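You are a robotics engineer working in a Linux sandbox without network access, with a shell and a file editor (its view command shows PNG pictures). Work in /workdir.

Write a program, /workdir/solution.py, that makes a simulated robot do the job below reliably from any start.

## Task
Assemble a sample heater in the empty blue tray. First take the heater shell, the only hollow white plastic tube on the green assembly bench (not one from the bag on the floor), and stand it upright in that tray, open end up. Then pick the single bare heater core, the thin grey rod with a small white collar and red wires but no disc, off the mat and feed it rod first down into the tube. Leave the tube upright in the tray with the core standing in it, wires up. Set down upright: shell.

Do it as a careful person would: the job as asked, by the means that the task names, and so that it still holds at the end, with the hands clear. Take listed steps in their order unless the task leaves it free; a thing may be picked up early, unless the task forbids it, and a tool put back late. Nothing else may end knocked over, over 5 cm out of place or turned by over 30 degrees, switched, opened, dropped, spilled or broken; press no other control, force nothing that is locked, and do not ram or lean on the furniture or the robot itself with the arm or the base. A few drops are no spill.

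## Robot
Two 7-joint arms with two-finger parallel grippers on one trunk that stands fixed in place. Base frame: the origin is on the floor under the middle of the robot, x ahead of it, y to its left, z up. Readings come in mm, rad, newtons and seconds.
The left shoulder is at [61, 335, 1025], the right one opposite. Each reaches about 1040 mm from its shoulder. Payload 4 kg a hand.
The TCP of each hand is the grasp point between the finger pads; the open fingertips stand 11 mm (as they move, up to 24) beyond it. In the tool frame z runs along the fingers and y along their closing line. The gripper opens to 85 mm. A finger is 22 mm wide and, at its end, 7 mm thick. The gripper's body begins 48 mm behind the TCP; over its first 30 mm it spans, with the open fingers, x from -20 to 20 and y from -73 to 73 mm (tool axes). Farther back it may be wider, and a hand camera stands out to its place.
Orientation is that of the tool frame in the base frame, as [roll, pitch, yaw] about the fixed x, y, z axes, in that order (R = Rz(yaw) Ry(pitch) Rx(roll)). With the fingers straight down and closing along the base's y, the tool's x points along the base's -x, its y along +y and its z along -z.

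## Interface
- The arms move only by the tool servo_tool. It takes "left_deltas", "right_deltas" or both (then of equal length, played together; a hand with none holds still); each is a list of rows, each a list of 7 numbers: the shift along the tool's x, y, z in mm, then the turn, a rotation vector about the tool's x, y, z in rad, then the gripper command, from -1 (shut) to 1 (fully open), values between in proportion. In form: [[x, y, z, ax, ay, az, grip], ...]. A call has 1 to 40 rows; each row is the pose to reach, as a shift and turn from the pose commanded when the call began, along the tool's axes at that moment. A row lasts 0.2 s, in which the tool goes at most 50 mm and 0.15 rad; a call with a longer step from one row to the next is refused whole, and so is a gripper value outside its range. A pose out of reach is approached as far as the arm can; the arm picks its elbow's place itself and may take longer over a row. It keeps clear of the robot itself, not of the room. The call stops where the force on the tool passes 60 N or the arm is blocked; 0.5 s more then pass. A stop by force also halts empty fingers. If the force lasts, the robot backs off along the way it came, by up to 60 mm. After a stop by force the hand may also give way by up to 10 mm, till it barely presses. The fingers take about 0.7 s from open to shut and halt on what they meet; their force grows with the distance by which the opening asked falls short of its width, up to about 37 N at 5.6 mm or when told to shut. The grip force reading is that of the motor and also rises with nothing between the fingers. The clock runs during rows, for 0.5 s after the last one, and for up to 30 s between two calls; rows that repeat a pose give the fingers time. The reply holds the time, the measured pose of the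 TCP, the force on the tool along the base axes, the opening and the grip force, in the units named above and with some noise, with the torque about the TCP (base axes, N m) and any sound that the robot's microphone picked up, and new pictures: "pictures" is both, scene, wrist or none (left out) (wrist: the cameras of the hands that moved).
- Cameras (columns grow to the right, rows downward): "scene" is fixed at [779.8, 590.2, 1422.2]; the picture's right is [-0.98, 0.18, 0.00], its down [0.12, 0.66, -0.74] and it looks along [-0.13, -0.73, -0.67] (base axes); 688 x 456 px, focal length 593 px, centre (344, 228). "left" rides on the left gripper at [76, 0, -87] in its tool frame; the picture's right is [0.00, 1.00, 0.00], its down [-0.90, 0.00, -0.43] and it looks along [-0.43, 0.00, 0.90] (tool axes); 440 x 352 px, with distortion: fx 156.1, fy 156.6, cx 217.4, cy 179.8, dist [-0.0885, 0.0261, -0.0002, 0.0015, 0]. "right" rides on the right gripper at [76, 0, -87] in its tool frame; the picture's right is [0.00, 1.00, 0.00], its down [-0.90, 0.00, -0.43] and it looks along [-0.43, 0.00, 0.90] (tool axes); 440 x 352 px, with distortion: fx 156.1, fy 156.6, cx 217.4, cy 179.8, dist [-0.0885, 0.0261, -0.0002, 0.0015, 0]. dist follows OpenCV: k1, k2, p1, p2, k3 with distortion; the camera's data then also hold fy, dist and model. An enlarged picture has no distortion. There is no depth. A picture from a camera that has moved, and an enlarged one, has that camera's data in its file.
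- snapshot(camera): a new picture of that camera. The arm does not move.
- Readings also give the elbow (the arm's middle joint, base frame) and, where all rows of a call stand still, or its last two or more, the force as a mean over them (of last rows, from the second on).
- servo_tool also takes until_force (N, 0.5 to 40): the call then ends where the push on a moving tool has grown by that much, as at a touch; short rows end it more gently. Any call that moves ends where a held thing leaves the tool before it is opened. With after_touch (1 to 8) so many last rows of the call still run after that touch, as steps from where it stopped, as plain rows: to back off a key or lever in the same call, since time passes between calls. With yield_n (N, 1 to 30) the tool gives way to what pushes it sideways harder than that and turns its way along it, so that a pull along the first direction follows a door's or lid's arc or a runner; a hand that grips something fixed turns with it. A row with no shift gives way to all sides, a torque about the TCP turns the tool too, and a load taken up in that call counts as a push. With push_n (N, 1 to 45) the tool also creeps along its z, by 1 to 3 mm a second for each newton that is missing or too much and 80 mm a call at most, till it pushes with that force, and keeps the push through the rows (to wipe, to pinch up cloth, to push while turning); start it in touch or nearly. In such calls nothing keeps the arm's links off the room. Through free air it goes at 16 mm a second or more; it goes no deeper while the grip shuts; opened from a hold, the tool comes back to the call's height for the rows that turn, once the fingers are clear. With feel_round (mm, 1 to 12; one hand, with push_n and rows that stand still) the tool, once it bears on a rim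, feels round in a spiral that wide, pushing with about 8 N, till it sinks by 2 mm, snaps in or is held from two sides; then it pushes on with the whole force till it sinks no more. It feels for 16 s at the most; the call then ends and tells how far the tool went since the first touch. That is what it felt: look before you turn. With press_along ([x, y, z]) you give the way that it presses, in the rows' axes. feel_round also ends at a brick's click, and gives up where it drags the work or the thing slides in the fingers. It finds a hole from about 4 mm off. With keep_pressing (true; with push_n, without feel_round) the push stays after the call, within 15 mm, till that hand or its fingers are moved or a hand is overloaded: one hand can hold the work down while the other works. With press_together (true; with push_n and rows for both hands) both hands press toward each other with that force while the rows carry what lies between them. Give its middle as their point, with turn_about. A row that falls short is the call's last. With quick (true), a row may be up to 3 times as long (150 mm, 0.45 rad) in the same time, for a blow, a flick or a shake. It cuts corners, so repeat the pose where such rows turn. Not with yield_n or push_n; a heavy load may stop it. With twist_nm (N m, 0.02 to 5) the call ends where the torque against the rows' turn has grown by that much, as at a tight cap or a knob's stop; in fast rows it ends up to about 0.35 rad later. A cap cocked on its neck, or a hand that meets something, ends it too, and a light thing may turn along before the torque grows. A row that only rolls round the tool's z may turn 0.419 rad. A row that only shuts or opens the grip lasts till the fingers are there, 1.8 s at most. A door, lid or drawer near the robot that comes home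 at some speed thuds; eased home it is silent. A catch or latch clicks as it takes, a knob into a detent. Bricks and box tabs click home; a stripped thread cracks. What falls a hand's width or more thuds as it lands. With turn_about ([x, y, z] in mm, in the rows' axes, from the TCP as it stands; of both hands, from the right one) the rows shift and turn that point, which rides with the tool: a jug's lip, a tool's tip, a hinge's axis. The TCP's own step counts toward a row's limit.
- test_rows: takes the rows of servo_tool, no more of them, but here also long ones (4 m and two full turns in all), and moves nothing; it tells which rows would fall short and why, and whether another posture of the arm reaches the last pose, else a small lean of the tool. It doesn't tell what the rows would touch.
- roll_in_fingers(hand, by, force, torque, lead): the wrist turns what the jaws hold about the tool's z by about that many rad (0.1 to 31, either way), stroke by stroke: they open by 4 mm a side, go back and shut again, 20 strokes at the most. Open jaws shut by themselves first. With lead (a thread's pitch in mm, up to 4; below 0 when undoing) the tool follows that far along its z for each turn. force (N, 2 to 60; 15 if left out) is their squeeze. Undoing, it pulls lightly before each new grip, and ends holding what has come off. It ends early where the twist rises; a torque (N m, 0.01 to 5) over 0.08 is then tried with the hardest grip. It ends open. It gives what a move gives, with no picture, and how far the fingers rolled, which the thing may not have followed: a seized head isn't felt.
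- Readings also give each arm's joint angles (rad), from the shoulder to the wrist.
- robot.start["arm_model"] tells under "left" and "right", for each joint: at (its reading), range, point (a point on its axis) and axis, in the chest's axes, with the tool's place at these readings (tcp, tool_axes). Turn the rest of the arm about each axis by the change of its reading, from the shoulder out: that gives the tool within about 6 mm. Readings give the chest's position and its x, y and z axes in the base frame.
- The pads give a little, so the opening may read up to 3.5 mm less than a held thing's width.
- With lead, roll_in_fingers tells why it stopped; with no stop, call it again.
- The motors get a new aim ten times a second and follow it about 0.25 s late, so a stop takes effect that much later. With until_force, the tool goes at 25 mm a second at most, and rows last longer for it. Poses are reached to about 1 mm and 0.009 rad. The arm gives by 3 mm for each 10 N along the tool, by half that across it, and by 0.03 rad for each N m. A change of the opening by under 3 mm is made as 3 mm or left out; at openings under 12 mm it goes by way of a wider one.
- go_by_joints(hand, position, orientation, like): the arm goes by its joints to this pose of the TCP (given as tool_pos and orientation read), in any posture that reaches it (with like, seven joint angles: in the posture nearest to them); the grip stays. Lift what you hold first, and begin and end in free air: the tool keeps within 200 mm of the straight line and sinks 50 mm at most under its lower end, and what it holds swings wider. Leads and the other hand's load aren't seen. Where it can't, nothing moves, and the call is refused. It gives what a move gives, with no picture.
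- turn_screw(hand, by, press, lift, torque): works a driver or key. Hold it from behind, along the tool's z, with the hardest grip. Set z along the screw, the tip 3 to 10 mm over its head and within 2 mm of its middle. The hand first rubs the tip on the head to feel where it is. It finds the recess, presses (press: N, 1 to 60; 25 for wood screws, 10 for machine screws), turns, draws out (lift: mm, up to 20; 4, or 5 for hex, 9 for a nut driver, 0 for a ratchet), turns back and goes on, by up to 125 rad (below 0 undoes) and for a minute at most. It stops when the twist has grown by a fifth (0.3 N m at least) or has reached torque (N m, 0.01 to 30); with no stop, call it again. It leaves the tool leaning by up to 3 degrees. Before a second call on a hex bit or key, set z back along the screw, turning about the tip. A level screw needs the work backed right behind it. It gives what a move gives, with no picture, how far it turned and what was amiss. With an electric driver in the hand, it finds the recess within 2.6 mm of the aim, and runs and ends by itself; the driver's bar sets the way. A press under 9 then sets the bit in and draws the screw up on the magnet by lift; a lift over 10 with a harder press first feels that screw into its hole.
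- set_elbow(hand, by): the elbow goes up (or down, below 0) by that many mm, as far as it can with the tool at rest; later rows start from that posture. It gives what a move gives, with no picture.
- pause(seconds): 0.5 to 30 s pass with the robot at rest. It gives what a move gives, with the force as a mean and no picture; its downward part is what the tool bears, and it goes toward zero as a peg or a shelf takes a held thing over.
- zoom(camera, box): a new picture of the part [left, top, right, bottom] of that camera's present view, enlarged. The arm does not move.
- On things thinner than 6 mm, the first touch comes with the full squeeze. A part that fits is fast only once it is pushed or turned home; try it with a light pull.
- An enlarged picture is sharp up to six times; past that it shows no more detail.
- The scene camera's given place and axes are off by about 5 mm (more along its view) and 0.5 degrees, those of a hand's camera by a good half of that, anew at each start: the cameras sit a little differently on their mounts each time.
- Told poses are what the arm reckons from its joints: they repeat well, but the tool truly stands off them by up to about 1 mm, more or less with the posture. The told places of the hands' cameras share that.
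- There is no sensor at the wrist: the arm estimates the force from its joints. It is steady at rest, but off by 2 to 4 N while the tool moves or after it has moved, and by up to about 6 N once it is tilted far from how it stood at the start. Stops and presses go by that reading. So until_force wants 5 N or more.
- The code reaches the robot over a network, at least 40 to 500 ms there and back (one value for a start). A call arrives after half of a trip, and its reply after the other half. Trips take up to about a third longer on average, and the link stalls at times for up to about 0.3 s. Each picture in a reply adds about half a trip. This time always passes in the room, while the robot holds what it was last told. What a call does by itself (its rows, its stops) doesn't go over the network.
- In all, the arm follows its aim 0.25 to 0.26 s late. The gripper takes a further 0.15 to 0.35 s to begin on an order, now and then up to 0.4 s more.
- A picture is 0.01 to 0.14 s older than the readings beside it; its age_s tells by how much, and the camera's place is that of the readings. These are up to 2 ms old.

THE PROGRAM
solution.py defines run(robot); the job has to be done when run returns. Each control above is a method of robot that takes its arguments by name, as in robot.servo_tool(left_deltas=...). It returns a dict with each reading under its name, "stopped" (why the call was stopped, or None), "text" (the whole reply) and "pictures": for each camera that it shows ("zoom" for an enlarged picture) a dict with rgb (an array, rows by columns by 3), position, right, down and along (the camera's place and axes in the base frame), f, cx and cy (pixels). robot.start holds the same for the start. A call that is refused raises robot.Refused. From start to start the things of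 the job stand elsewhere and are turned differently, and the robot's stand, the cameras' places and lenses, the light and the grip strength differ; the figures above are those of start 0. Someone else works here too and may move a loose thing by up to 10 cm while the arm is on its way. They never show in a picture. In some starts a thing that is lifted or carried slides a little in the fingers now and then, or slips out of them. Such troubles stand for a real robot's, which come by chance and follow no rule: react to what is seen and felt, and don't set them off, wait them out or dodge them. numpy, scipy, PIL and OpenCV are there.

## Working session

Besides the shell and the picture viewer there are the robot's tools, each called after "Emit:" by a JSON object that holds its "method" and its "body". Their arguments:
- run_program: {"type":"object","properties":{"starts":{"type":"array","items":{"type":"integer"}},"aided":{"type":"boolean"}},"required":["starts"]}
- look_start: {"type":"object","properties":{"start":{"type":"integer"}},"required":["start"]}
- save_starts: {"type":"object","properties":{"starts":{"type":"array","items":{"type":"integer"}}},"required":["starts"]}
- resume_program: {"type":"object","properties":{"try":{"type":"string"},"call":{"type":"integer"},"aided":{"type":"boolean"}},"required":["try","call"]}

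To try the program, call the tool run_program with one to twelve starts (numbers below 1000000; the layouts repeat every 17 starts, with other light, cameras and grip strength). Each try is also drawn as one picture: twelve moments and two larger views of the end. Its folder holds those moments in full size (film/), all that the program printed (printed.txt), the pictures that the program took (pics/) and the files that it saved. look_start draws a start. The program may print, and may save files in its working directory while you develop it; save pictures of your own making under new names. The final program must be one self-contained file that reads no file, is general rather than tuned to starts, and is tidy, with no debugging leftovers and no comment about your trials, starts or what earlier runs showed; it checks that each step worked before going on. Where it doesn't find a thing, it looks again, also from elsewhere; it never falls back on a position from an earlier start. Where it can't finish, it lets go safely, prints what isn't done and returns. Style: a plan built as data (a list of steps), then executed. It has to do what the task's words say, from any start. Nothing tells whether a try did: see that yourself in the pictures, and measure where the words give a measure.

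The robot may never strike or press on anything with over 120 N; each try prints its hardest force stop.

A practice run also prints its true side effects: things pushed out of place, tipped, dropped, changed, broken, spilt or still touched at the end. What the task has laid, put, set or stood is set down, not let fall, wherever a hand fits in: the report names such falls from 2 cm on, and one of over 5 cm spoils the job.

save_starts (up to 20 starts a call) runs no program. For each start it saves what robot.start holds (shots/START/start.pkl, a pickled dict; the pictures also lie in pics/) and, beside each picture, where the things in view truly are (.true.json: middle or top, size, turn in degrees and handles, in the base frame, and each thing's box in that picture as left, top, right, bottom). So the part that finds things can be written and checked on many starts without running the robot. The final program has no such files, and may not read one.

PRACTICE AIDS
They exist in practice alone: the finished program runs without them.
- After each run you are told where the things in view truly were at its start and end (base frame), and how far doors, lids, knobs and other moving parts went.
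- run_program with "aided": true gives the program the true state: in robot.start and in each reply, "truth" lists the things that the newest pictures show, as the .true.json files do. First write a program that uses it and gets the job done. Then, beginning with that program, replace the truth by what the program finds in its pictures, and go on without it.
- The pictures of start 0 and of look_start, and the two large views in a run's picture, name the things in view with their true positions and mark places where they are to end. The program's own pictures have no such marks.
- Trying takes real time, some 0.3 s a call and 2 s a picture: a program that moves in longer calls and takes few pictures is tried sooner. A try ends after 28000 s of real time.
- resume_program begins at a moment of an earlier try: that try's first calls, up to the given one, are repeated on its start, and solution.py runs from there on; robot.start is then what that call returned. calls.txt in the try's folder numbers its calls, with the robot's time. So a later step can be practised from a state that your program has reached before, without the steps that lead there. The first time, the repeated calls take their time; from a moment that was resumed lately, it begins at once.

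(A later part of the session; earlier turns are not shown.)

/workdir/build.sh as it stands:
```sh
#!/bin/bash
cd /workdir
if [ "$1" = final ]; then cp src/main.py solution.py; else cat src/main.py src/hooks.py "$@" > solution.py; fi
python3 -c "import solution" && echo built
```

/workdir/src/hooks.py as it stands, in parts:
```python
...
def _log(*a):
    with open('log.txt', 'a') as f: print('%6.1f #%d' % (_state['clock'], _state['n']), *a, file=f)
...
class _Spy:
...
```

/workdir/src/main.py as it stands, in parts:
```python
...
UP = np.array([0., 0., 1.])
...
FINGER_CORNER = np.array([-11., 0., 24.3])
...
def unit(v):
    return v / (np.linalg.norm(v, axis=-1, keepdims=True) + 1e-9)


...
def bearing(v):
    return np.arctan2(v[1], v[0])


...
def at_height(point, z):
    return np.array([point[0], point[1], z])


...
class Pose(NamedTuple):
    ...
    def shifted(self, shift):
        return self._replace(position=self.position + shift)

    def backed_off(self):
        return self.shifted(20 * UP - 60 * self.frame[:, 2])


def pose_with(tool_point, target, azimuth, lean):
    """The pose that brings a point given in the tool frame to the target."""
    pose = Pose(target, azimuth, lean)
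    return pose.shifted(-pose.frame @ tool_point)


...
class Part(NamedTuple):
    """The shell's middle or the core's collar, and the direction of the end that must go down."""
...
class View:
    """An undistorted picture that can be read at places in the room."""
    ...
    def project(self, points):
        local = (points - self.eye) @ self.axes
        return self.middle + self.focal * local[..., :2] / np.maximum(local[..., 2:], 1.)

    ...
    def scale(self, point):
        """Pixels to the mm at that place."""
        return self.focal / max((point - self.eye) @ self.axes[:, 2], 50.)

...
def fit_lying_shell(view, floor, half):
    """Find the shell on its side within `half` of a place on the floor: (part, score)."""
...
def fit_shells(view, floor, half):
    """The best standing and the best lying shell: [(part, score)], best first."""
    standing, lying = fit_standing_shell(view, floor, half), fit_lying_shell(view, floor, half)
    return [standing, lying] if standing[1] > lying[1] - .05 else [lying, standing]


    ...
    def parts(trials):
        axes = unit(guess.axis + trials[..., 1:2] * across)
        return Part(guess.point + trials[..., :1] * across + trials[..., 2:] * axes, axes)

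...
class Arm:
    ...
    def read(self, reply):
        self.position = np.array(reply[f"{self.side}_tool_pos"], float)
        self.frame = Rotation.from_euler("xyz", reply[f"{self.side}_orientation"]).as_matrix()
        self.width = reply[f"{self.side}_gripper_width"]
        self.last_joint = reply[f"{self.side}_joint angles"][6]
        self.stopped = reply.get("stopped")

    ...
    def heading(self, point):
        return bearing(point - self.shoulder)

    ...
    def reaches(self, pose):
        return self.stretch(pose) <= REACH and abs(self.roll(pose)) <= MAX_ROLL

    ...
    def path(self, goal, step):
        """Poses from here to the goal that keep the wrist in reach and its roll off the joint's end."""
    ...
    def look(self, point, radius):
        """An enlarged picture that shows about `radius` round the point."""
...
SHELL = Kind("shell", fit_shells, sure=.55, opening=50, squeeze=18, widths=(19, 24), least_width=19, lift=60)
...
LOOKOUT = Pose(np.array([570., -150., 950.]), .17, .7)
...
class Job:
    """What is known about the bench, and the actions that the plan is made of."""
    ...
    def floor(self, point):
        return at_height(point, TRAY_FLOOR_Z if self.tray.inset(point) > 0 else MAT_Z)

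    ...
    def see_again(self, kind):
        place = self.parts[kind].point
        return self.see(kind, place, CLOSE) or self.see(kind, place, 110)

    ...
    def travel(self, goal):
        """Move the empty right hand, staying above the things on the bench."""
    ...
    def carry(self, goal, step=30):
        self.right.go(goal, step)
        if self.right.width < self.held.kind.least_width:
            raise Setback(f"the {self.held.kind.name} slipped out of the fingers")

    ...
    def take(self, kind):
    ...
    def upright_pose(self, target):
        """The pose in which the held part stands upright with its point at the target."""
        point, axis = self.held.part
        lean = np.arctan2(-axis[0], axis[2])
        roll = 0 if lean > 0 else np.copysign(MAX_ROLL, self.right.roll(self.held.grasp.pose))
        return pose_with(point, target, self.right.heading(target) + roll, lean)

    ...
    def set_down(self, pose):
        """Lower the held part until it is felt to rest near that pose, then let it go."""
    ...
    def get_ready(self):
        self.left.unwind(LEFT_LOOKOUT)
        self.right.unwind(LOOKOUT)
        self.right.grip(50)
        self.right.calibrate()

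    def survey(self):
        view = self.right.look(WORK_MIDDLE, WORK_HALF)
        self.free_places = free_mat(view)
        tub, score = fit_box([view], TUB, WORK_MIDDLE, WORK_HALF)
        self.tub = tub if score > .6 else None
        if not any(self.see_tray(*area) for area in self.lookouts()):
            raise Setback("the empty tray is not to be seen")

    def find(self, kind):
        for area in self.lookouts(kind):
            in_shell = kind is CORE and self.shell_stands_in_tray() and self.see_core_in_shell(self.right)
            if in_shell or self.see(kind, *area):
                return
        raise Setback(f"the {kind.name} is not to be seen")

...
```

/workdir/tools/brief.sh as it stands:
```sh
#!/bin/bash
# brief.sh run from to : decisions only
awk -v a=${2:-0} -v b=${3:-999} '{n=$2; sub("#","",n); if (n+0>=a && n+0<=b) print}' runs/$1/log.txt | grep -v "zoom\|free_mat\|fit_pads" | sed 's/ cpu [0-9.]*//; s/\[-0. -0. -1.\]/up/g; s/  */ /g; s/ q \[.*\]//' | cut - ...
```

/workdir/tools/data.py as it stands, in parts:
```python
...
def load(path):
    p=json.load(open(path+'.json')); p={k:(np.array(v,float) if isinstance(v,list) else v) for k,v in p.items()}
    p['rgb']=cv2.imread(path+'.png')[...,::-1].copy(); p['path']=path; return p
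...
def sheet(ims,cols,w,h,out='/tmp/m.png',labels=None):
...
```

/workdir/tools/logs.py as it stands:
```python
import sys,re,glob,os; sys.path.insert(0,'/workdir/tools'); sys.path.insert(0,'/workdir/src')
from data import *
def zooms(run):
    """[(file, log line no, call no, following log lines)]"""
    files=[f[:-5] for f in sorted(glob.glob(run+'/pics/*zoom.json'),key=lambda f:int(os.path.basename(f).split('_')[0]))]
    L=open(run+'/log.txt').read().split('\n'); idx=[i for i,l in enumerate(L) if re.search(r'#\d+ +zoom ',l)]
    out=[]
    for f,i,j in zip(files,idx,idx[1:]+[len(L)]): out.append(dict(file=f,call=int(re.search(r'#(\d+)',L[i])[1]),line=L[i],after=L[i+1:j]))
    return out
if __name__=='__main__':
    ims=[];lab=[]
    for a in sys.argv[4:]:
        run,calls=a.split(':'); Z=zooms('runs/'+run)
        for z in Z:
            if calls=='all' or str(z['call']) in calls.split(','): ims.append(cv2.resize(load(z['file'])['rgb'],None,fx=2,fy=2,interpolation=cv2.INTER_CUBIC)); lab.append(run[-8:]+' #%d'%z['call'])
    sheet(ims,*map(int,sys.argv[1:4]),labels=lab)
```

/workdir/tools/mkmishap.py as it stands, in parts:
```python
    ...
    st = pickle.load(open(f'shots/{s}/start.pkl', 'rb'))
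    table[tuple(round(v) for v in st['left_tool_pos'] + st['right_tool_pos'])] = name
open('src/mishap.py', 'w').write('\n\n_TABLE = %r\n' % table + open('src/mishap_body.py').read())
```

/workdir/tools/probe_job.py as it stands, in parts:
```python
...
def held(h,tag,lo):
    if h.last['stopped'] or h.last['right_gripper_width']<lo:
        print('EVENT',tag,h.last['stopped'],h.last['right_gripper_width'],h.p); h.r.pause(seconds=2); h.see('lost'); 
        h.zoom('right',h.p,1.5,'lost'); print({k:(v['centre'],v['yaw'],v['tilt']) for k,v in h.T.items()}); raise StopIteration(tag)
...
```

```bash
cd /workdir && for s in 18 19; do echo == $s; n=$(grep STAGED runs/013_start$s/log.txt | awk '{print $2}' | tr -d '#'); e=$(grep "FIND THE BARE" runs/013_start$s/log.txt | head -1| awk '{print $2}' | tr -d '#'); W=140 tools/brief.sh 013_start$s $n $e | grep -v "servo\|go_by\|fit_standing\|fit_box\|> BRING\|> FIND\|openness"; grep -h "openness" runs/013_start$s/log.txt | awk '{print $2, $(NF-2)}' | tr '\n' ' '; grep zoom runs/013_start$s/log.txt | grep -o "#[0-9]*\|'shell': [^)]*)" | paste -sd' ' | sed 's/#/\n#/g' | grep shell | uniq -f1; done
```

```text
== 18
 47.0 #21 STAGED DROP
 49.3 #22 > let_go ()
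 58.3 #32 fit_lying_shell (view [820. -90. 750.] 100.00) -> (P([726.1 -75. 760.2] [-0. -1. -0.]) 0.18)
 58.3 #33 fit_lying_shell (view [820. 110. 753.] 100.00) -> (P([730.8 186. 763.2] [-0.89 -0.46 -0. ]) 0.80)
 58.3 #34 fit_lying_shell (view [730.78 186.01 753. ] 20.00) -> (P([730.8 186.1 763.3] [-0.89 -0.46 -0. ]) 0.77)
 58.3 #34 > PICK THE SHELL UP ( shell)
 58.3 #34 > take ( shell)
 58.3 #34 choose_grasp ( shell P([730.8 186.1 763.3] [-0.89 -0.46 -0. ])) -> (pose([722.3 181.7 777.4] 27 55) 50.00 False)
 71.9 #37 fit_lying_shell (view [730.78 186.13 753. ] 20.00) -> (P([730.8 185.1 763.3] [-0.88 -0.48 -0. ]) 0.76)
 71.9 #37 choose_grasp ( shell P([730.8 185.1 763.3] [-0.88 -0.48 -0. ])) -> (pose([722.4 180.5 777.4] 29 55) 50.00 False)
 74.5 #39 fit_lying_shell (view [730.78 185.13 753. ] 8) -> (P([730.8 185.1 763.2] [-0.88 -0.48 -0. ]) 0.74)
 74.5 #39 still_there ( shell) -> True
 81.2 #42 > put_aside ()
 87.5 #43 > set_down ( pose([ 660.5 -220.5 774.7] -93 55))
 93.0 #45 > release ()
 104.9 #49 > take ( shell)
 104.9 #49 choose_grasp ( shell P([ 660. -230. 760.3] [0.06 1. 0. ])) -> (pose([ 659. -247.6 774.4] 87 55) 50.00 True)
 117.5 #53 fit_lying_shell (view [ 660. -230. 750.] 20.00) -> (P([ 654. -224. 760.2] [0.01 1. 0. ]) 0.89)
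 117.5 #53 choose_grasp ( shell P([ 654. -224. 760.2] [0.01 1. 0. ])) -> (pose([ 653.8 -241.6 774.4] 89 55) 50.00 True)
 120.3 #55 fit_lying_shell (view [ 653.97 -224. 750. ] 8) -> (P([ 654. -224. 760.3] [-0. 1. 0.]) 0.84)
 120.3 #55 still_there ( shell) -> True
 127.2 #58 > STAND THE SHELL UPRIGHT IN THE TRAY ()
 132.9 #61 > set_down ( pose([701.5 171.8 795.6] 210 -35))
 140.8 #63 > release ()
 146.1 #67 fit_lying_shell (view [713.97 179. 753. ] 20.00) -> (P([728.6 185.9 763.2] [-0.88 -0.48 -0. ]) 0.50)
#8 0.00 #9 -0.24 #10 -0.23 #13 0.17 #32 -0.01 #33 -0.11 #34 -0.15 #37 0.11 #39 -0.11 #53 0.47 #55 0.43 #67 -0.20 #81 -0.30 #94 -0.26 #4 'shell': ([883.0, 35.0, 775.0], -52.0, 0) 
#28 'shell': ([730.0, 184.0, 764.0], -61.0, 90) 
#53 'shell': ([655.0, -225.0, 760.0], 179.0, 90) 
#60 'shell': ([715.0, 179.0, 840.0], -60.0, 0) 
#67 'shell': ([714.0, 180.0, 778.0], -59.0, 0) 
#95 'shell': ([714.0, 180.0, 778.0], -59.0, 0)
== 19
 35.6 #20 STAGED DROP
 38.2 #21 > let_go ()
 44.9 #31 fit_lying_shell (view [820. -90. 750.] 100.00) -> (P([919.3 -12. 760.3] [ 0.26 -0.97 -0. ]) 0.29)
 44.9 #32 fit_lying_shell (view [820. 110. 753.] 100.00) -> (P([765.1 61.3 763.2] [ 0.1 -1. -0. ]) 0.76)
 44.9 #33 fit_lying_shell (view [765.13 61.29 753. ] 20.00) -> (P([765.4 61.7 763.2] [ 0.07 -1. -0. ]) 0.76)
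 44.9 #33 > PICK THE SHELL UP ( shell)
 44.9 #33 > take ( shell)
 44.9 #33 choose_grasp ( shell P([765.4 61.7 763.2] [ 0.07 -1. -0. ])) -> (pose([761.6 55.3 778.8] 71 49) 60.00 False)
 54.1 #36 fit_lying_shell (view [765.4 61.68 753. ] 20.00) -> (P([764.5 62.7 763.3] [ 0.08 -1. -0. ]) 0.81)
 54.1 #36 choose_grasp ( shell P([764.5 62.7 763.3] [ 0.08 -1. -0. ])) -> (pose([760.7 56.2 778.8] 71 49) 60.00 False)
 55.7 #38 fit_lying_shell (view [764.48 62.68 753. ] 8) -> (P([765.5 61.7 763.3] [ 0.07 -1. -0. ]) 0.66)
 55.7 #38 still_there ( shell) -> True
 60.9 #41 > put_aside ()
 68.0 #42 > set_down ( pose([ 642.6 -283. 777.9] -110 49))
 72.8 #44 > release ()
 79.3 #49 > take ( shell)
 79.3 #49 choose_grasp ( shell P([ 640. -290. 760.3] [0.34 0.94 0. ])) -> (pose([ 633.9 -306.5 774.4] 70 55) 50.00 True)
 87.9 #53 fit_lying_shell (view [ 640. -290. 750.] 20.00) -> (P([ 643. -289. 760.2] [0.33 0.95 0. ]) 0.89)
 87.9 #53 choose_grasp ( shell P([ 643. -289. 760.2] [0.33 0.95 0. ])) -> (pose([ 637.3 -305.6 774.4] 71 55) 50.00 True)
 89.9 #55 fit_lying_shell (view [ 643. -289. 750.] 8) -> (P([ 643. -289. 760.2] [0.34 0.94 0. ]) 0.87)
 89.9 #55 still_there ( shell) -> True
 94.9 #58 > STAND THE SHELL UPRIGHT IN THE TRAY ()
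 101.2 #62 > set_down ( pose([670.5 90.7 795.6] 207 -35))
 107.3 #64 > release ()
 111.7 #68 fit_lying_shell (view [683. 96.96 753. ] 20.00) -> (P([699. 106.6 763.3] [-0.9 -0.44 -0. ]) 0.50)
#8 -0.67 #9 -0.56 #12 0.12 #31 -0.17 #32 -0.13 #33 -0.04 #36 0.34 #38 -0.41 #53 0.53 #55 0.43 #68 -0.24 #85 -0.29 #100 -0.26 #4 'shell': ([788.0, -67.0, 775.0], -92.0, 0) 
#27 'shell': ([764.0, 63.0, 764.0], 4.0, 90) 
#53 'shell': ([642.0, -289.0, 760.0], 160.0, 90) 
#61 'shell': ([681.0, 98.0, 839.0], -135.0, 1) 
#68 'shell': ([682.0, 99.0, 778.0], -136.0, 0) 
#101 'shell': ([682.0, 99.0, 778.0], -136.0, 0)
```

```bash
cd /workdir && cat > tools/t11.py <<'EOF'
import sys; sys.path.insert(0,'/workdir/tools'); sys.path.insert(0,'/workdir/src')
from logs import *; import main as M
num=lambda t:np.array([float(x) for x in t.split()])
ims=[];lab=[]
for run in sys.argv[1:]:
    for z in zooms(run):
        m=re.search(r'fit_lying_shell \(view \[(.*?)\] ([\d.]+)\) -> \(P\(\[(.*?)\] \[(.*?)\]\) ([\d.]+)','\n'.join(z['after'][:4]))
        if not m or float(m[5])<.6 or float(m[2])>30: continue
        v=M.View(load(z['file']),0); p,sc=M.fit_lying_shell(v,num(m[1]),20)
        c=v.project(p.point); r=int(v.scale(p.point)*38)
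        ims.append(cv2.resize(cv2.getRectSubPix(v.rgb,(2*r,2*r),tuple(map(float,c))),(300,300),interpolation=cv2.INTER_CUBIC).clip(0,255).astype(np.uint8)); lab.append('%s #%d'%(run[-8:],z['call']))
sheet(ims,5,300,300,labels=lab)
EOF
python3 tools/t11.py runs/013_start18 runs/013_start19
```

```text
(no output)
```

View /tmp/m.png

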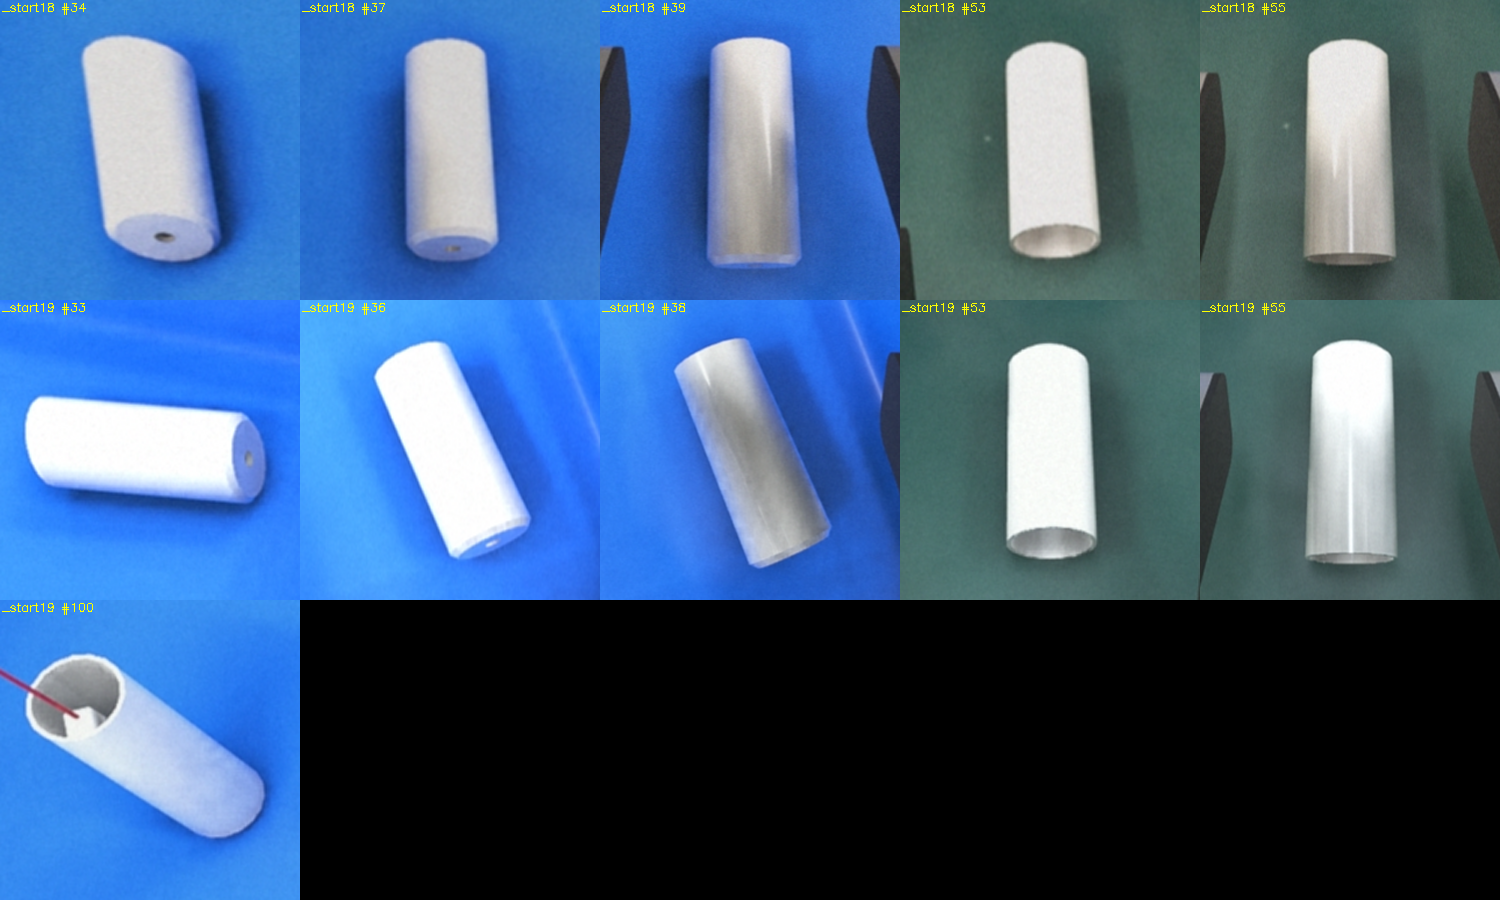

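```bash
cd /workdir && cat > src/ends.py <<'EOF'


def run(robot):
    job = Job(_Spy(robot)); arm = job.right
    rng = np.random.default_rng(int(sum(robot.start['left_tool_pos']) * 10))
    job.get_ready(); job.survey(); job.find(SHELL)
    def shoot(part):
        arm.look(part.point, 65); _log('SAMPLE', list(map(float, [*part.point.round(1), *part.axis.round(3), *(arm.frame @ arm.eye_error).round(2)])))
    def tour(part):
        for turn in rng.permutation([-1.2, -.6, 0, .6, 1.2])[:3]:
            az = arm.heading(part.point) + turn
            pose = pose_with(FINGER_CORNER, job.floor(part.point) + 10 * UP, az, .96).backed_off()
            if arm.reaches(pose): job.travel(pose); shoot(part)
        job.travel(LOOKOUT); shoot(part)
    def lay(place, az):
        h = job.held; lean = h.grasp.pose.lean - np.pi / 2
        pose = pose_with(h.part.point, job.floor(place) + 19 * UP, az, lean)
        job.carry(pose.shifted(60 * UP)); job.set_down(pose)
        part = Part(job.floor(place) + 10.25 * UP, pose.frame @ h.part.axis); job.parts[SHELL] = part
        return part
    def relay(part, place, az):
        job.parts[SHELL] = part; job.take(SHELL); h = job.held
        sign = np.sign((h.grasp.pose.frame @ h.part.axis) @ part.axis)
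        pose = pose_with(h.part.point, job.floor(place) + 10.25 * UP, az, h.grasp.pose.lean)
        job.carry(pose.shifted(60 * UP)); job.set_down(pose)
        return Part(job.floor(place) + 10.25 * UP, sign * pose.frame @ h.part.axis)
    def refit(part):
        job.travel(LOOKOUT); job.parts[SHELL] = part; seen = job.see_again(SHELL)
        return Part(seen.point, seen.axis * np.sign(seen.axis @ part.axis))
    job.take(SHELL)
    place = np.array([760., -170., 750.])
    part = refit(lay(place, arm.heading(place) + rng.choice([-2.2, 2.2])))     # closed end away from the robot
    tour(part)
    # lay it in the tray the other way round
    job.parts[SHELL] = part; job.take(SHELL); h = job.held
    sign = np.sign((h.grasp.pose.frame @ h.part.axis) @ part.axis); true_axis = sign * h.part.axis
    def put(place, az):
        pose = pose_with(h.part.point, job.floor(place) + 10.25 * UP, az, h.grasp.pose.lean)
        job.carry(pose.shifted(60 * UP)); job.set_down(pose)
        return refit(Part(job.floor(place) + 10.25 * UP, pose.frame @ true_axis))
    part = put(job.tray.centre, arm.heading(job.tray.centre) + rng.uniform(-.4, .4)); tour(part)
    job.parts[SHELL] = part; job.take(SHELL); h = job.held
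    sign = np.sign((h.grasp.pose.frame @ h.part.axis) @ part.axis); true_axis = sign * h.part.axis
    part = put(place, arm.heading(place) + rng.choice([-1.9, 1.9])); tour(part)
    # stand it upside down
    object.__setattr__(SHELL, 'fit', lambda v, f, half: [(p._replace(axis=p.axis * -np.sign(p.axis @ part.axis)), s) for p, s in [fit_lying_shell(v, f, half)]])
    job.parts[SHELL] = part._replace(axis=-part.axis); job.take(SHELL)
    if not job.held.grasp.usable: _log('NOT USABLE'); return
    where = job.floor(job.tray.centre if rng.random() < .5 else place) + 25 * UP
    pose = job.upright_pose(where); job.carry(pose.shifted(60 * UP)); job.set_down(pose)
    tour(Part(where, UP))
EOF
./build.sh src/ends.py
```

```text
built
```

Emit:
{"method": "run_program", "body": {"starts": [24,25,26,27,28,29], "aided": true}}

```text
start 24: the program crashed; ended at 125 s after 84 calls; force stops 0; side effects: kit shell is still touched; picture: runs/014_start24/film.png
truly, at the start (base frame, mm): plastic shell middle [877.0, -239.0, 775.0], turned 19.0 degrees; spare tray middle [757.0, 6.0, 768.0], turned 91.0 degrees; wired heater core middle [720.0, -188.0, 753.0], turned 0.0 degrees; first shell bore top [877.0, -239.0, 752.0], turned 19.0 degrees
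truly, at the end (base frame, mm): plastic shell middle [755.0, -116.0, 907.0], turned 8.0 degrees; spare tray middle [757.0, 6.0, 768.0], turned 91.0 degrees; wired heater core middle [720.0, -188.0, 753.0], turned 0.0 degrees; first shell bore top [752.0, -94.0, 907.0], turned 8.0 degrees; sleeve tub lid middle [1000.0, -51.0, 798.0], turned -90.0 degrees; sleeve tub middle [1000.0, -51.0, 775.0], turned -90.0 degrees; finished heater unit middle [947.0, -384.0, 757.0], turned 0.0 degrees; finished heater unit middle [988.0, -382.0, 757.0], turned 4.0 degrees; finished heater unit middle [1031.0, -380.0, 757.0], turned -3.0 degrees; finished heater unit middle [1069.0, -378.0, 757.0], turned -1.0 degrees
truly, parts that move: bottom right small parts cabinet drawer slides from 0 (shut) to 125 (open) mm: 0 at the start, 0 to 0 on the way, 0 at the end; bottom second small parts cabinet drawer slides from 0 (shut) to 125 (open) mm: 0 at the start, 0 to 0 on the way, 0 at the end
Traceback (most recent call last):
  File "solution.py", line 1057, in run
    part = put(place, arm.heading(place) + rng.choice([-1.9, 1.9])); tour(part)
  File "solution.py", line 1052, in put
    job.carry(pose.shifted(60 * UP)); job.set_down(pose)
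    ~~~~~~~~~^^^^^^^^^^^^^^^^^^^^^^^
  File "solution.py", line 673, in carry
    self.right.go(goal, step)
    ~~~~~~~~~~~~~^^^^^^^^^^^^
  File "solution.py", line 502, in go
    raise Setback(f"the {self.side} arm fell short")
<run_path>.Setback: the right arm fell short

start 25: the program crashed; ended at 139 s after 89 calls; force stops 0; side effects: kit shell is still touched; picture: runs/014_start25/film.png
truly, at the start (base frame, mm): plastic shell middle [915.0, -195.0, 775.0], turned 126.0 degrees; spare tray middle [729.0, 84.0, 768.0], turned 67.0 degrees; wired heater core middle [720.0, -188.0, 753.0], turned 0.0 degrees; first shell bore top [915.0, -195.0, 752.0], turned 126.0 degrees
truly, at the end (base frame, mm): plastic shell middle [750.0, -116.0, 895.0], turned 9.0 degrees; spare tray middle [729.0, 84.0, 768.0], turned 67.0 degrees; wired heater core middle [720.0, -188.0, 753.0], turned 0.0 degrees; first shell bore top [747.0, -93.0, 895.0], turned 9.0 degrees; sleeve tub lid middle [1000.0, -51.0, 798.0], turned -90.0 degrees; sleeve tub middle [1000.0, -51.0, 775.0], turned -90.0 degrees
truly, parts that move: middle right small parts cabinet drawer slides from 0 (shut) to 125 (open) mm: 0 at the start, 0 to 0 on the way, 0 at the end; bottom right small parts cabinet drawer slides from 0 (shut) to 125 (open) mm: 0 at the start, 0 to 0 on the way, 0 at the end; middle left small parts cabinet drawer slides from 0 (shut) to 125 (open) mm: 0 at the start, 0 to 0 on the way, 0 at the end
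Traceback (most recent call last):
  File "solution.py", line 1057, in run
    part = put(place, arm.heading(place) + rng.choice([-1.9, 1.9])); tour(part)
  File "solution.py", line 1052, in put
    job.carry(pose.shifted(60 * UP)); job.set_down(pose)
    ~~~~~~~~~^^^^^^^^^^^^^^^^^^^^^^^
  File "solution.py", line 673, in carry
    self.right.go(goal, step)
    ~~~~~~~~~~~~~^^^^^^^^^^^^
  File "solution.py", line 502, in go
    raise Setback(f"the {self.side} arm fell short")
<run_path>.Setback: the right arm fell short

start 26: the program crashed; ended at 145 s after 81 calls; force stops 0; side effects: kit shell is still touched; picture: runs/014_start26/film.png
truly, at the start (base frame, mm): plastic shell middle [901.0, -124.0, 775.0], turned -63.0 degrees; spare tray middle [760.0, 130.0, 768.0], turned -90.0 degrees; wired heater core middle [720.0, -138.0, 753.0], turned 0.0 degrees; first shell bore top [901.0, -124.0, 752.0], turned -63.0 degrees
truly, at the end (base frame, mm): plastic shell middle [752.0, -83.0, 866.0], turned -172.0 degrees; spare tray middle [758.0, 127.0, 768.0], turned -90.0 degrees; wired heater core middle [720.0, -138.0, 753.0], turned 0.0 degrees; first shell bore top [749.0, -60.0, 866.0], turned -172.0 degrees; sleeve tub lid middle [1000.0, -1.0, 798.0], turned -90.0 degrees; sleeve tub middle [1000.0, -1.0, 775.0], turned -90.0 degrees
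truly, parts that move: bottom second small parts cabinet drawer slides from 0 (shut) to 125 (open) mm: 0 at the start, 0 to 0 on the way, 0 at the end; bottom left small parts cabinet drawer slides from 0 (shut) to 125 (open) mm: 0 at the start, 0 to 0 on the way, 0 at the end; middle left small parts cabinet drawer slides from 0 (shut) to 125 (open) mm: 0 at the start, 0 to 0 on the way, 0 at the end
Traceback (most recent call last):
  File "solution.py", line 1057, in run
    part = put(place, arm.heading(place) + rng.choice([-1.9, 1.9])); tour(part)
  File "solution.py", line 1052, in put
    job.carry(pose.shifted(60 * UP)); job.set_down(pose)
    ~~~~~~~~~^^^^^^^^^^^^^^^^^^^^^^^
  File "solution.py", line 673, in carry
    self.right.go(goal, step)
    ~~~~~~~~~~~~~^^^^^^^^^^^^
  File "solution.py", line 502, in go
    raise Setback(f"the {self.side} arm fell short")
<run_path>.Setback: the right arm fell short

start 27: the program crashed; ended at 155 s after 88 calls; force stops 0; side effects: kit shell is still touched; picture: runs/014_start27/film.png
truly, at the start (base frame, mm): plastic shell middle [879.0, -184.0, 775.0], turned 169.0 degrees; spare tray middle [810.0, 80.0, 768.0], turned -90.0 degrees; wired heater core middle [770.0, -188.0, 753.0], turned 0.0 degrees; first shell bore top [879.0, -184.0, 752.0], turned 169.0 degrees
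truly, at the end (base frame, mm): plastic shell middle [775.0, -94.0, 877.0], turned -148.0 degrees; spare tray middle [810.0, 80.0, 768.0], turned -90.0 degrees; wired heater core middle [770.0, -188.0, 753.0], turned 0.0 degrees; first shell bore top [787.0, -113.0, 877.0], turned -148.0 degrees; sleeve tub lid middle [1050.0, -51.0, 798.0], turned -90.0 degrees; sleeve tub middle [1050.0, -51.0, 775.0], turned -90.0 degrees; finished heater unit middle [997.0, -384.0, 757.0], turned 0.0 degrees; finished heater unit middle [1038.0, -382.0, 757.0], turned 4.0 degrees
truly, parts that move: bottom right small parts cabinet drawer slides from 0 (shut) to 125 (open) mm: 0 at the start, 0 to 0 on the way, 0 at the end; middle right small parts cabinet drawer slides from 0 (shut) to 125 (open) mm: 0 at the start, 0 to 0 on the way, 0 at the end; bottom third small parts cabinet drawer slides from 0 (shut) to 125 (open) mm: 0 at the start, 0 to 0 on the way, 0 at the end; middle third small parts cabinet drawer slides from 0 (shut) to 125 (open) mm: 0 at the start, 0 to 0 on the way, 0 at the end
Traceback (most recent call last):
  File "solution.py", line 1057, in run
    part = put(place, arm.heading(place) + rng.choice([-1.9, 1.9])); tour(part)
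  File "solution.py", line 1052, in put
    job.carry(pose.shifted(60 * UP)); job.set_down(pose)
    ~~~~~~~~~^^^^^^^^^^^^^^^^^^^^^^^
  File "solution.py", line 673, in carry
    self.right.go(goal, step)
    ~~~~~~~~~~~~~^^^^^^^^^^^^
  File "solution.py", line 502, in go
    raise Setback(f"the {self.side} arm fell short")
<run_path>.Setback: the right arm fell short

start 28: the program crashed; ended at 129 s after 86 calls; force stops 0; side effects: kit shell is still touched; picture: runs/014_start28/film.png
truly, at the start (base frame, mm): plastic shell middle [861.0, -185.0, 775.0], turned -141.0 degrees; spare tray middle [657.0, 63.0, 768.0], turned -17.0 degrees; wired heater core middle [670.0, -188.0, 753.0], turned 0.0 degrees; first shell bore top [861.0, -185.0, 752.0], turned -141.0 degrees; crumpled empty polythene bag middle [688.0, -627.0, 768.0]
truly, at the end (base frame, mm): plastic shell middle [737.0, -125.0, 877.0], turned -167.0 degrees; spare tray middle [657.0, 63.0, 768.0], turned -17.0 degrees; wired heater core middle [670.0, -188.0, 753.0], turned 0.0 degrees; first shell bore top [732.0, -103.0, 878.0], turned -167.0 degrees; sleeve tub lid middle [950.0, -51.0, 798.0], turned -90.0 degrees; sleeve tub middle [950.0, -51.0, 775.0], turned -90.0 degrees; finished heater unit middle [897.0, -384.0, 757.0], turned 0.0 degrees; finished heater unit middle [938.0, -382.0, 757.0], turned 4.0 degrees; finished heater unit middle [981.0, -380.0, 757.0], turned -3.0 degrees; finished heater unit middle [1019.0, -378.0, 757.0], turned -1.0 degrees
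truly, parts that move: bottom right small parts cabinet drawer slides from 0 (shut) to 125 (open) mm: 0 at the start, 0 to 0 on the way, 0 at the end; bottom third small parts cabinet drawer slides from 0 (shut) to 125 (open) mm: 0 at the start, 0 to 0 on the way, 0 at the end; middle second small parts cabinet drawer slides from 0 (shut) to 125 (open) mm: 0 at the start, 0 to 0 on the way, 0 at the end; bottom left small parts cabinet drawer slides from 0 (shut) to 125 (open) mm: 0 at the start, 0 to 0 on the way, 0 at the end; middle left small parts cabinet drawer slides from 0 (shut) to 125 (open) mm: 0 at the start, 0 to 0 on the way, 0 at the end
Traceback (most recent call last):
  File "solution.py", line 1057, in run
    part = put(place, arm.heading(place) + rng.choice([-1.9, 1.9])); tour(part)
  File "solution.py", line 1052, in put
    job.carry(pose.shifted(60 * UP)); job.set_down(pose)
    ~~~~~~~~~^^^^^^^^^^^^^^^^^^^^^^^
  File "solution.py", line 673, in carry
    self.right.go(goal, step)
    ~~~~~~~~~~~~~^^^^^^^^^^^^
  File "solution.py", line 502, in go
    raise Setback(f"the {self.side} arm fell short")
<run_path>.Setback: the right arm fell short

start 29: the program crashed; ended at 137 s after 87 calls; force stops 0; side effects: kit shell is still touched; picture: runs/014_start29/film.png
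truly, at the start (base frame, mm): plastic shell middle [836.0, -77.0, 775.0], turned 175.0 degrees; spare tray middle [760.0, 130.0, 768.0], turned -90.0 degrees; wired heater core middle [720.0, -138.0, 753.0], turned 0.0 degrees; first shell bore top [836.0, -77.0, 752.0], turned 175.0 degrees
truly, at the end (base frame, mm): plastic shell middle [759.0, -111.0, 878.0], turned 19.0 degrees; spare tray middle [760.0, 130.0, 768.0], turned -90.0 degrees; wired heater core middle [720.0, -138.0, 753.0], turned 0.0 degrees; first shell bore top [769.0, -131.0, 876.0], turned 19.0 degrees; sleeve tub lid middle [1000.0, -1.0, 798.0], turned -90.0 degrees; sleeve tub middle [1000.0, -1.0, 775.0], turned -90.0 degrees; finished heater unit middle [947.0, -334.0, 757.0], turned 0.0 degrees; finished heater unit middle [988.0, -332.0, 757.0], turned 4.0 degrees; finished heater unit middle [1031.0, -330.0, 757.0], turned -3.0 degrees; finished heater unit middle [1069.0, -328.0, 757.0], turned -1.0 degrees; finished heater unit middle [1110.0, -326.0, 757.0], turned 5.0 degrees
truly, parts that move: middle right small parts cabinet drawer slides from 0 (shut) to 125 (open) mm: 0 at the start, 0 to 0 on the way, 0 at the end; bottom second small parts cabinet drawer slides from 0 (shut) to 125 (open) mm: 0 at the start, 0 to 0 on the way, 0 at the end
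Traceback (most recent call last):
  File "solution.py", line 1057, in run
    part = put(place, arm.heading(place) + rng.choice([-1.9, 1.9])); tour(part)
  File "solution.py", line 1052, in put
    job.carry(pose.shifted(60 * UP)); job.set_down(pose)
    ~~~~~~~~~^^^^^^^^^^^^^^^^^^^^^^^
  File "solution.py", line 673, in carry
    self.right.go(goal, step)
    ~~~~~~~~~~~~~^^^^^^^^^^^^
  File "solution.py", line 502, in go
    raise Setback(f"the {self.side} arm fell short")
<run_path>.Setback: the right arm fell short
```

```bash
cd /workdir && cat > tools/t12.py <<'EOF'
import sys; sys.path.insert(0,'/workdir/tools'); sys.path.insert(0,'/workdir/src')
from logs import *; import main as M
def samples(pattern):
    for run in sorted(glob.glob(pattern)):
        for z in zooms(run):
            if z['after'] and 'SAMPLE' in z['after'][0]:
                a=np.array(eval(z['after'][0].split('SAMPLE')[1])); yield '%s#%d'%(run[5:].replace('_start',':'),z['call']), M.View(load(z['file']),a[6:]), M.Part(a[:3],a[3:6])
if __name__=='__main__':
    ims=[];lab=[]
    for name,v,t in samples(sys.argv[1]):
        fl=M.at_height(t.point,t.point[2]-(25 if abs(t.axis[2])>.7 else 10.25))
        p,sc=M.fit_shells(v,fl,20)[0]; c=v.project(p.point); r=int(v.scale(p.point)*36)
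        ims.append(cv2.resize(cv2.getRectSubPix(v.rgb,(2*r,2*r),tuple(map(float,c))),(160,160),interpolation=cv2.INTER_CUBIC).clip(0,255).astype(np.uint8))
        lab.append('%s %.2f %.2f'%(name[4:],sc,t.axis@M.unit(v.eye-t.point)))
    sheet(ims,9,160,160,labels=lab)
EOF
python3 tools/t12.py 'runs/014_*'
python3 - <<'EOF'
s=open('/workdir/src/ends.py').read()
s=s.replace("part = put(place, arm.heading(place) + rng.choice([-1.9, 1.9])); tour(part)","place = np.array([650., -260., 750.]); part = put(place, arm.heading(place) + (1.6 if true_axis[2] > 0 else -1.3)); tour(part)")
open('/workdir/src/ends.py','w').write(s)
EOF
grep "zoom" runs/014_start26/log.txt | grep -o "#[0-9]*\|' tray': [^)]*)" | paste -sd' ' | sed 's/#/\n#/g' | grep tray | uniq -f1
```

```text
#4 ' tray': ([760.0, 130.0, 768.0], -90.0, 0) 
#57 ' tray': ([758.0, 127.0, 768.0], -90.0, 0) 
#73 ' tray': ([758.0, 127.0, 768.0], -90.0, 0)
```

View /tmp/m.png

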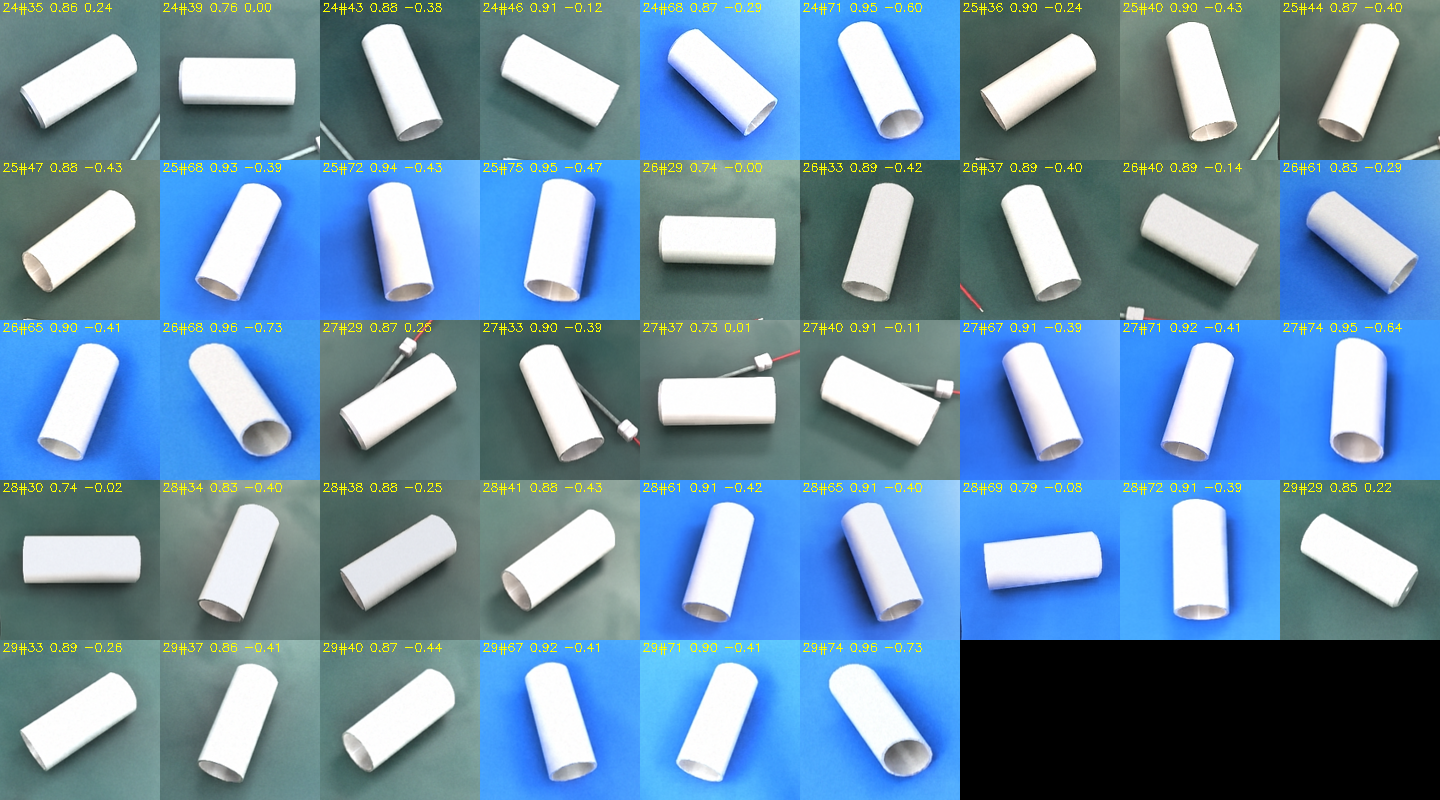

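```bash
cd /workdir && python3 - <<'EOF'
s=open('/workdir/src/ends.py').read()
s=s[:s.index("    job.take(SHELL)\n    place")]
s+='''    job.take(SHELL)
    place = np.array([650., -280., 750.])
    part = refit(lay(place, arm.heading(place) + 1.5))
    def around(part, turns):
        for turn in turns:
            pose = pose_with(FINGER_CORNER, job.floor(part.point) + 2 * UP, bearing(part.axis) + turn, .96).backed_off()
            if arm.reaches(pose): job.travel(pose); shoot(part)
        job.travel(LOOKOUT); shoot(part)
    around(part, [np.pi + .5, np.pi, np.pi - .6])
    def take_reversed(part):
        object.__setattr__(SHELL, 'fit', lambda v, f, half: [(p._replace(axis=p.axis * -np.sign(p.axis @ part.axis)), s) for p, s in [fit_lying_shell(v, f, half)]])
        job.parts[SHELL] = part._replace(axis=-part.axis); job.take(SHELL)
    take_reversed(part); h = job.held
    where = job.floor(job.tray.centre) + 10.25 * UP
    pose = pose_with(h.part.point, where, arm.heading(where), h.grasp.pose.lean)
    job.carry(pose.shifted(60 * UP)); job.set_down(pose)
    part = refit(Part(where, -pose.frame @ h.part.axis)); around(part, [np.pi + .6, np.pi, np.pi - .6])
    take_reversed(part)
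    where = job.floor(job.tray.centre if rng.random() < .6 else np.array([760., -250., 750.])) + 25 * UP
    pose = job.upright_pose(where); job.carry(pose.shifted(60 * UP)); job.set_down(pose)
    shoot(Part(where, UP)); tour(Part(where, UP))
_run3 = run
def run(robot):
    try: _run3(robot)
    except Setback as e: print(e)
'''
open('/workdir/src/ends.py','w').write(s)
EOF
./build.sh src/ends.py
```

```text
built
```

Emit:
{"method": "run_program", "body": {"starts": [30,31,32,33,44,45], "aided": true}}

```text
start 30: the program ran to its end; ended at 160 s after 96 calls; force stops 0; side effects: none; picture: runs/015_start30/film.png
truly, at the start (base frame, mm): plastic shell middle [891.0, -100.0, 775.0], turned 157.0 degrees; spare tray middle [728.0, 176.0, 768.0], turned 75.0 degrees; wired heater core middle [720.0, -88.0, 753.0], turned 0.0 degrees; first shell bore top [891.0, -100.0, 752.0], turned 157.0 degrees; crumpled empty polythene bag middle [739.0, -527.0, 768.0]
truly, at the end (base frame, mm): plastic shell middle [729.0, 179.0, 778.0], turned -176.0 degrees; spare tray middle [728.0, 176.0, 768.0], turned 75.0 degrees; wired heater core middle [720.0, -88.0, 753.0], turned 0.0 degrees; first shell bore top [729.0, 179.0, 801.0], turned -176.0 degrees; crumpled empty polythene bag middle [739.0, -527.0, 768.0]; finished heater unit middle [947.0, -284.0, 757.0], turned 0.0 degrees

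start 31: the program ran to its end; ended at 172 s after 96 calls; force stops 0; side effects: none; picture: runs/015_start31/film.png
truly, at the start (base frame, mm): plastic shell middle [882.0, -134.0, 775.0], turned 12.0 degrees; spare tray middle [712.0, 68.0, 768.0], turned -173.0 degrees; wired heater core middle [670.0, -138.0, 753.0], turned 0.0 degrees; first shell bore top [882.0, -134.0, 752.0], turned 12.0 degrees
truly, at the end (base frame, mm): plastic shell middle [761.0, -250.0, 775.0], turned 17.0 degrees; spare tray middle [712.0, 68.0, 768.0], turned -173.0 degrees; wired heater core middle [670.0, -138.0, 753.0], turned 0.0 degrees; first shell bore top [761.0, -250.0, 798.0], turned 17.0 degrees; finished heater unit middle [897.0, -334.0, 757.0], turned 0.0 degrees; sleeve tub lid middle [950.0, -1.0, 798.0], turned -90.0 degrees; sleeve tub middle [950.0, -1.0, 775.0], turned -90.0 degrees
truly, parts that move: middle right small parts cabinet drawer slides from 0 (shut) to 125 (open) mm: 0 at the start, 0 to 0 on the way, 0 at the end; middle third small parts cabinet drawer slides from 0 (shut) to 125 (open) mm: 0 at the start, 0 to 0 on the way, 0 at the end; bottom third small parts cabinet drawer slides from 0 (shut) to 125 (open) mm: 0 at the start, 0 to 0 on the way, 0 at the end; top right small parts cabinet drawer slides from 0 (shut) to 125 (open) mm: 0 at the start, 0 to 0 on the way, 0 at the end; bottom second small parts cabinet drawer slides from 0 (shut) to 125 (open) mm: 0 at the start, 0 to 0 on the way, 0 at the end; bottom left small parts cabinet drawer slides from 0 (shut) to 125 (open) mm: 0 at the start, 0 to 0 on the way, 0 at the end; middle left small parts cabinet drawer slides from 0 (shut) to 125 (open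) mm: 0 at the start, 0 to 0 on the way, 0 at the end; top left small parts cabinet drawer slides from 0 (shut) to 125 (open) mm: 0 at the start, 0 to 0 on the way, 0 at the end

start 32: the program ran to its end; ended at 159 s after 96 calls; force stops 0; side effects: none; picture: runs/015_start32/film.png
truly, at the start (base frame, mm): plastic shell middle [909.0, -126.0, 775.0], turned -146.0 degrees; spare tray middle [670.0, 87.0, 768.0], turned -89.0 degrees; wired heater core middle [670.0, -138.0, 753.0], turned 0.0 degrees; first shell bore top [909.0, -126.0, 752.0], turned -146.0 degrees; crumpled empty polythene bag middle [688.0, -577.0, 768.0]
truly, at the end (base frame, mm): plastic shell middle [670.0, 87.0, 778.0], turned 176.0 degrees; spare tray middle [670.0, 87.0, 768.0], turned -89.0 degrees; wired heater core middle [670.0, -138.0, 753.0], turned 0.0 degrees; first shell bore top [670.0, 87.0, 801.0], turned 176.0 degrees; finished heater unit middle [897.0, -334.0, 757.0], turned 0.0 degrees; sleeve tub lid middle [950.0, -1.0, 798.0], turned -90.0 degrees; sleeve tub middle [950.0, -1.0, 775.0], turned -90.0 degrees
truly, parts that move: middle right small parts cabinet drawer slides from 0 (shut) to 125 (open) mm: 0 at the start, 0 to 0 on the way, 0 at the end; bottom third small parts cabinet drawer slides from 0 (shut) to 125 (open) mm: 0 at the start, 0 to 0 on the way, 0 at the end; top right small parts cabinet drawer slides from 0 (shut) to 125 (open) mm: 0 at the start, 0 to 0 on the way, 0 at the end; top third small parts cabinet drawer slides from 0 (shut) to 125 (open) mm: 0 at the start, 0 to 0 on the way, 0 at the end; top second small parts cabinet drawer slides from 0 (shut) to 125 (open) mm: 0 at the start,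 0 to 0 on the way, 0 at the end; middle left small parts cabinet drawer slides from 0 (shut) to 125 (open) mm: 0 at the start, 0 to 0 on the way, 0 at the end; bottom left small parts cabinet drawer slides from 0 (shut) to 125 (open) mm: 0 at the start, 0 to 0 on the way, 0 at the end

start 33: the program ran to its end; ended at 175 s after 88 calls; force stops 0; side effects: none; picture: runs/015_start33/film.png
truly, at the start (base frame, mm): plastic shell middle [775.0, -101.0, 775.0], turned -63.0 degrees; spare tray middle [710.0, 130.0, 768.0], turned -90.0 degrees; wired heater core middle [670.0, -138.0, 753.0], turned 0.0 degrees; first shell bore top [775.0, -101.0, 752.0], turned -63.0 degrees
truly, at the end (base frame, mm): 
truly, parts that move: bottom right small parts cabinet drawer slides from 0 (shut) to 125 (open) mm: 0 at the start, 0 to 0 on the way, 0 at the end; bottom third small parts cabinet drawer slides from 0 (shut) to 125 (open) mm: 0 at the start, 0 to 0 on the way, 0 at the end; middle right small parts cabinet drawer slides from 0 (shut) to 125 (open) mm: 0 at the start, 0 to 0 on the way, 0 at the end; middle third small parts cabinet drawer slides from 0 (shut) to 125 (open) mm: 0 at the start, 0 to 0 on the way, 0 at the end; bottom second small parts cabinet drawer slides from 0 (shut) to 125 (open) mm: 0 at the start, 0 to 0 on the way, 0 at the end; middle second small parts cabinet drawer slides from 0 (shut) to 125 (open) mm: 0 at the start, 0 to 0 on the way, 0 at the end

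start 44: the program crashed; ended at 49 s after 29 calls; force stops 0; side effects: kit shell was dropped, not set down; plastic shell was let fall 64 cm into its place; picture: runs/015_start44/film.png
truly, at the start (base frame, mm): plastic shell middle [879.0, -184.0, 775.0], turned 169.0 degrees; spare tray middle [810.0, 80.0, 768.0], turned -90.0 degrees; wired heater core middle [770.0, -188.0, 753.0], turned 0.0 degrees; first shell bore top [879.0, -184.0, 752.0], turned 169.0 degrees
truly, at the end (base frame, mm): plastic shell middle [622.0, -276.0, 10.0], turned -146.0 degrees; spare tray middle [810.0, 80.0, 768.0], turned -90.0 degrees; wired heater core middle [770.0, -188.0, 753.0], turned 0.0 degrees; first shell bore top [635.0, -295.0, 10.0], turned -146.0 degrees
truly, parts that move: bottom right small parts cabinet drawer slides from 0 (shut) to 125 (open) mm: 0 at the start, 0 to 0 on the way, 0 at the end; middle right small parts cabinet drawer slides from 0 (shut) to 125 (open) mm: 0 at the start, 0 to 0 on the way, 0 at the end
Traceback (most recent call last):
  File "solution.py", line 1066, in run
    try: _run3(robot)
         ~~~~~^^^^^^^
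  File "solution.py", line 1045, in run
    part = refit(lay(place, arm.heading(place) + 1.5))
  File "solution.py", line 1042, in refit
    return Part(seen.point, seen.axis * np.sign(seen.axis @ part.axis))
                ^^^^^^^^^^
AttributeError: 'NoneType' object has no attribute 'point'

start 45: the program ran to its end; ended at 170 s after 96 calls; force stops 0; side effects: none; picture: runs/015_start45/film.png
truly, at the start (base frame, mm): plastic shell middle [861.0, -185.0, 775.0], turned -141.0 degrees; spare tray middle [657.0, 63.0, 768.0], turned -16.0 degrees; wired heater core middle [670.0, -188.0, 753.0], turned 0.0 degrees; first shell bore top [861.0, -185.0, 752.0], turned -141.0 degrees; crumpled empty polythene bag middle [689.0, -627.0, 768.0]
truly, at the end (base frame, mm): plastic shell middle [657.0, 64.0, 778.0], turned -127.0 degrees; spare tray middle [657.0, 63.0, 768.0], turned -17.0 degrees; wired heater core middle [670.0, -188.0, 753.0], turned 0.0 degrees; first shell bore top [657.0, 64.0, 801.0], turned -127.0 degrees; sleeve tub lid middle [950.0, -51.0, 798.0], turned -89.0 degrees; sleeve tub middle [950.0, -51.0, 775.0], turned -89.0 degrees; finished heater unit middle [897.0, -383.0, 757.0], turned 0.0 degrees
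truly, parts that move: bottom right small parts cabinet drawer slides from 0 (shut) to 125 (open) mm: 0 at the start, 0 to 0 on the way, 0 at the end; bottom third small parts cabinet drawer slides from 0 (shut) to 125 (open) mm: 0 at the start, 0 to 0 on the way, 0 at the end; middle second small parts cabinet drawer slides from 0 (shut) to 125 (open) mm: 0 at the start, 0 to 0 on the way, 0 at the end; bottom second small parts cabinet drawer slides from 0 (shut) to 125 (open) mm: 0 at the start, 0 to 0 on the way, 0 at the end
```

```bash
cd /workdir && python3 tools/t12.py 'runs/015_*'
```

```text
(no output)
```

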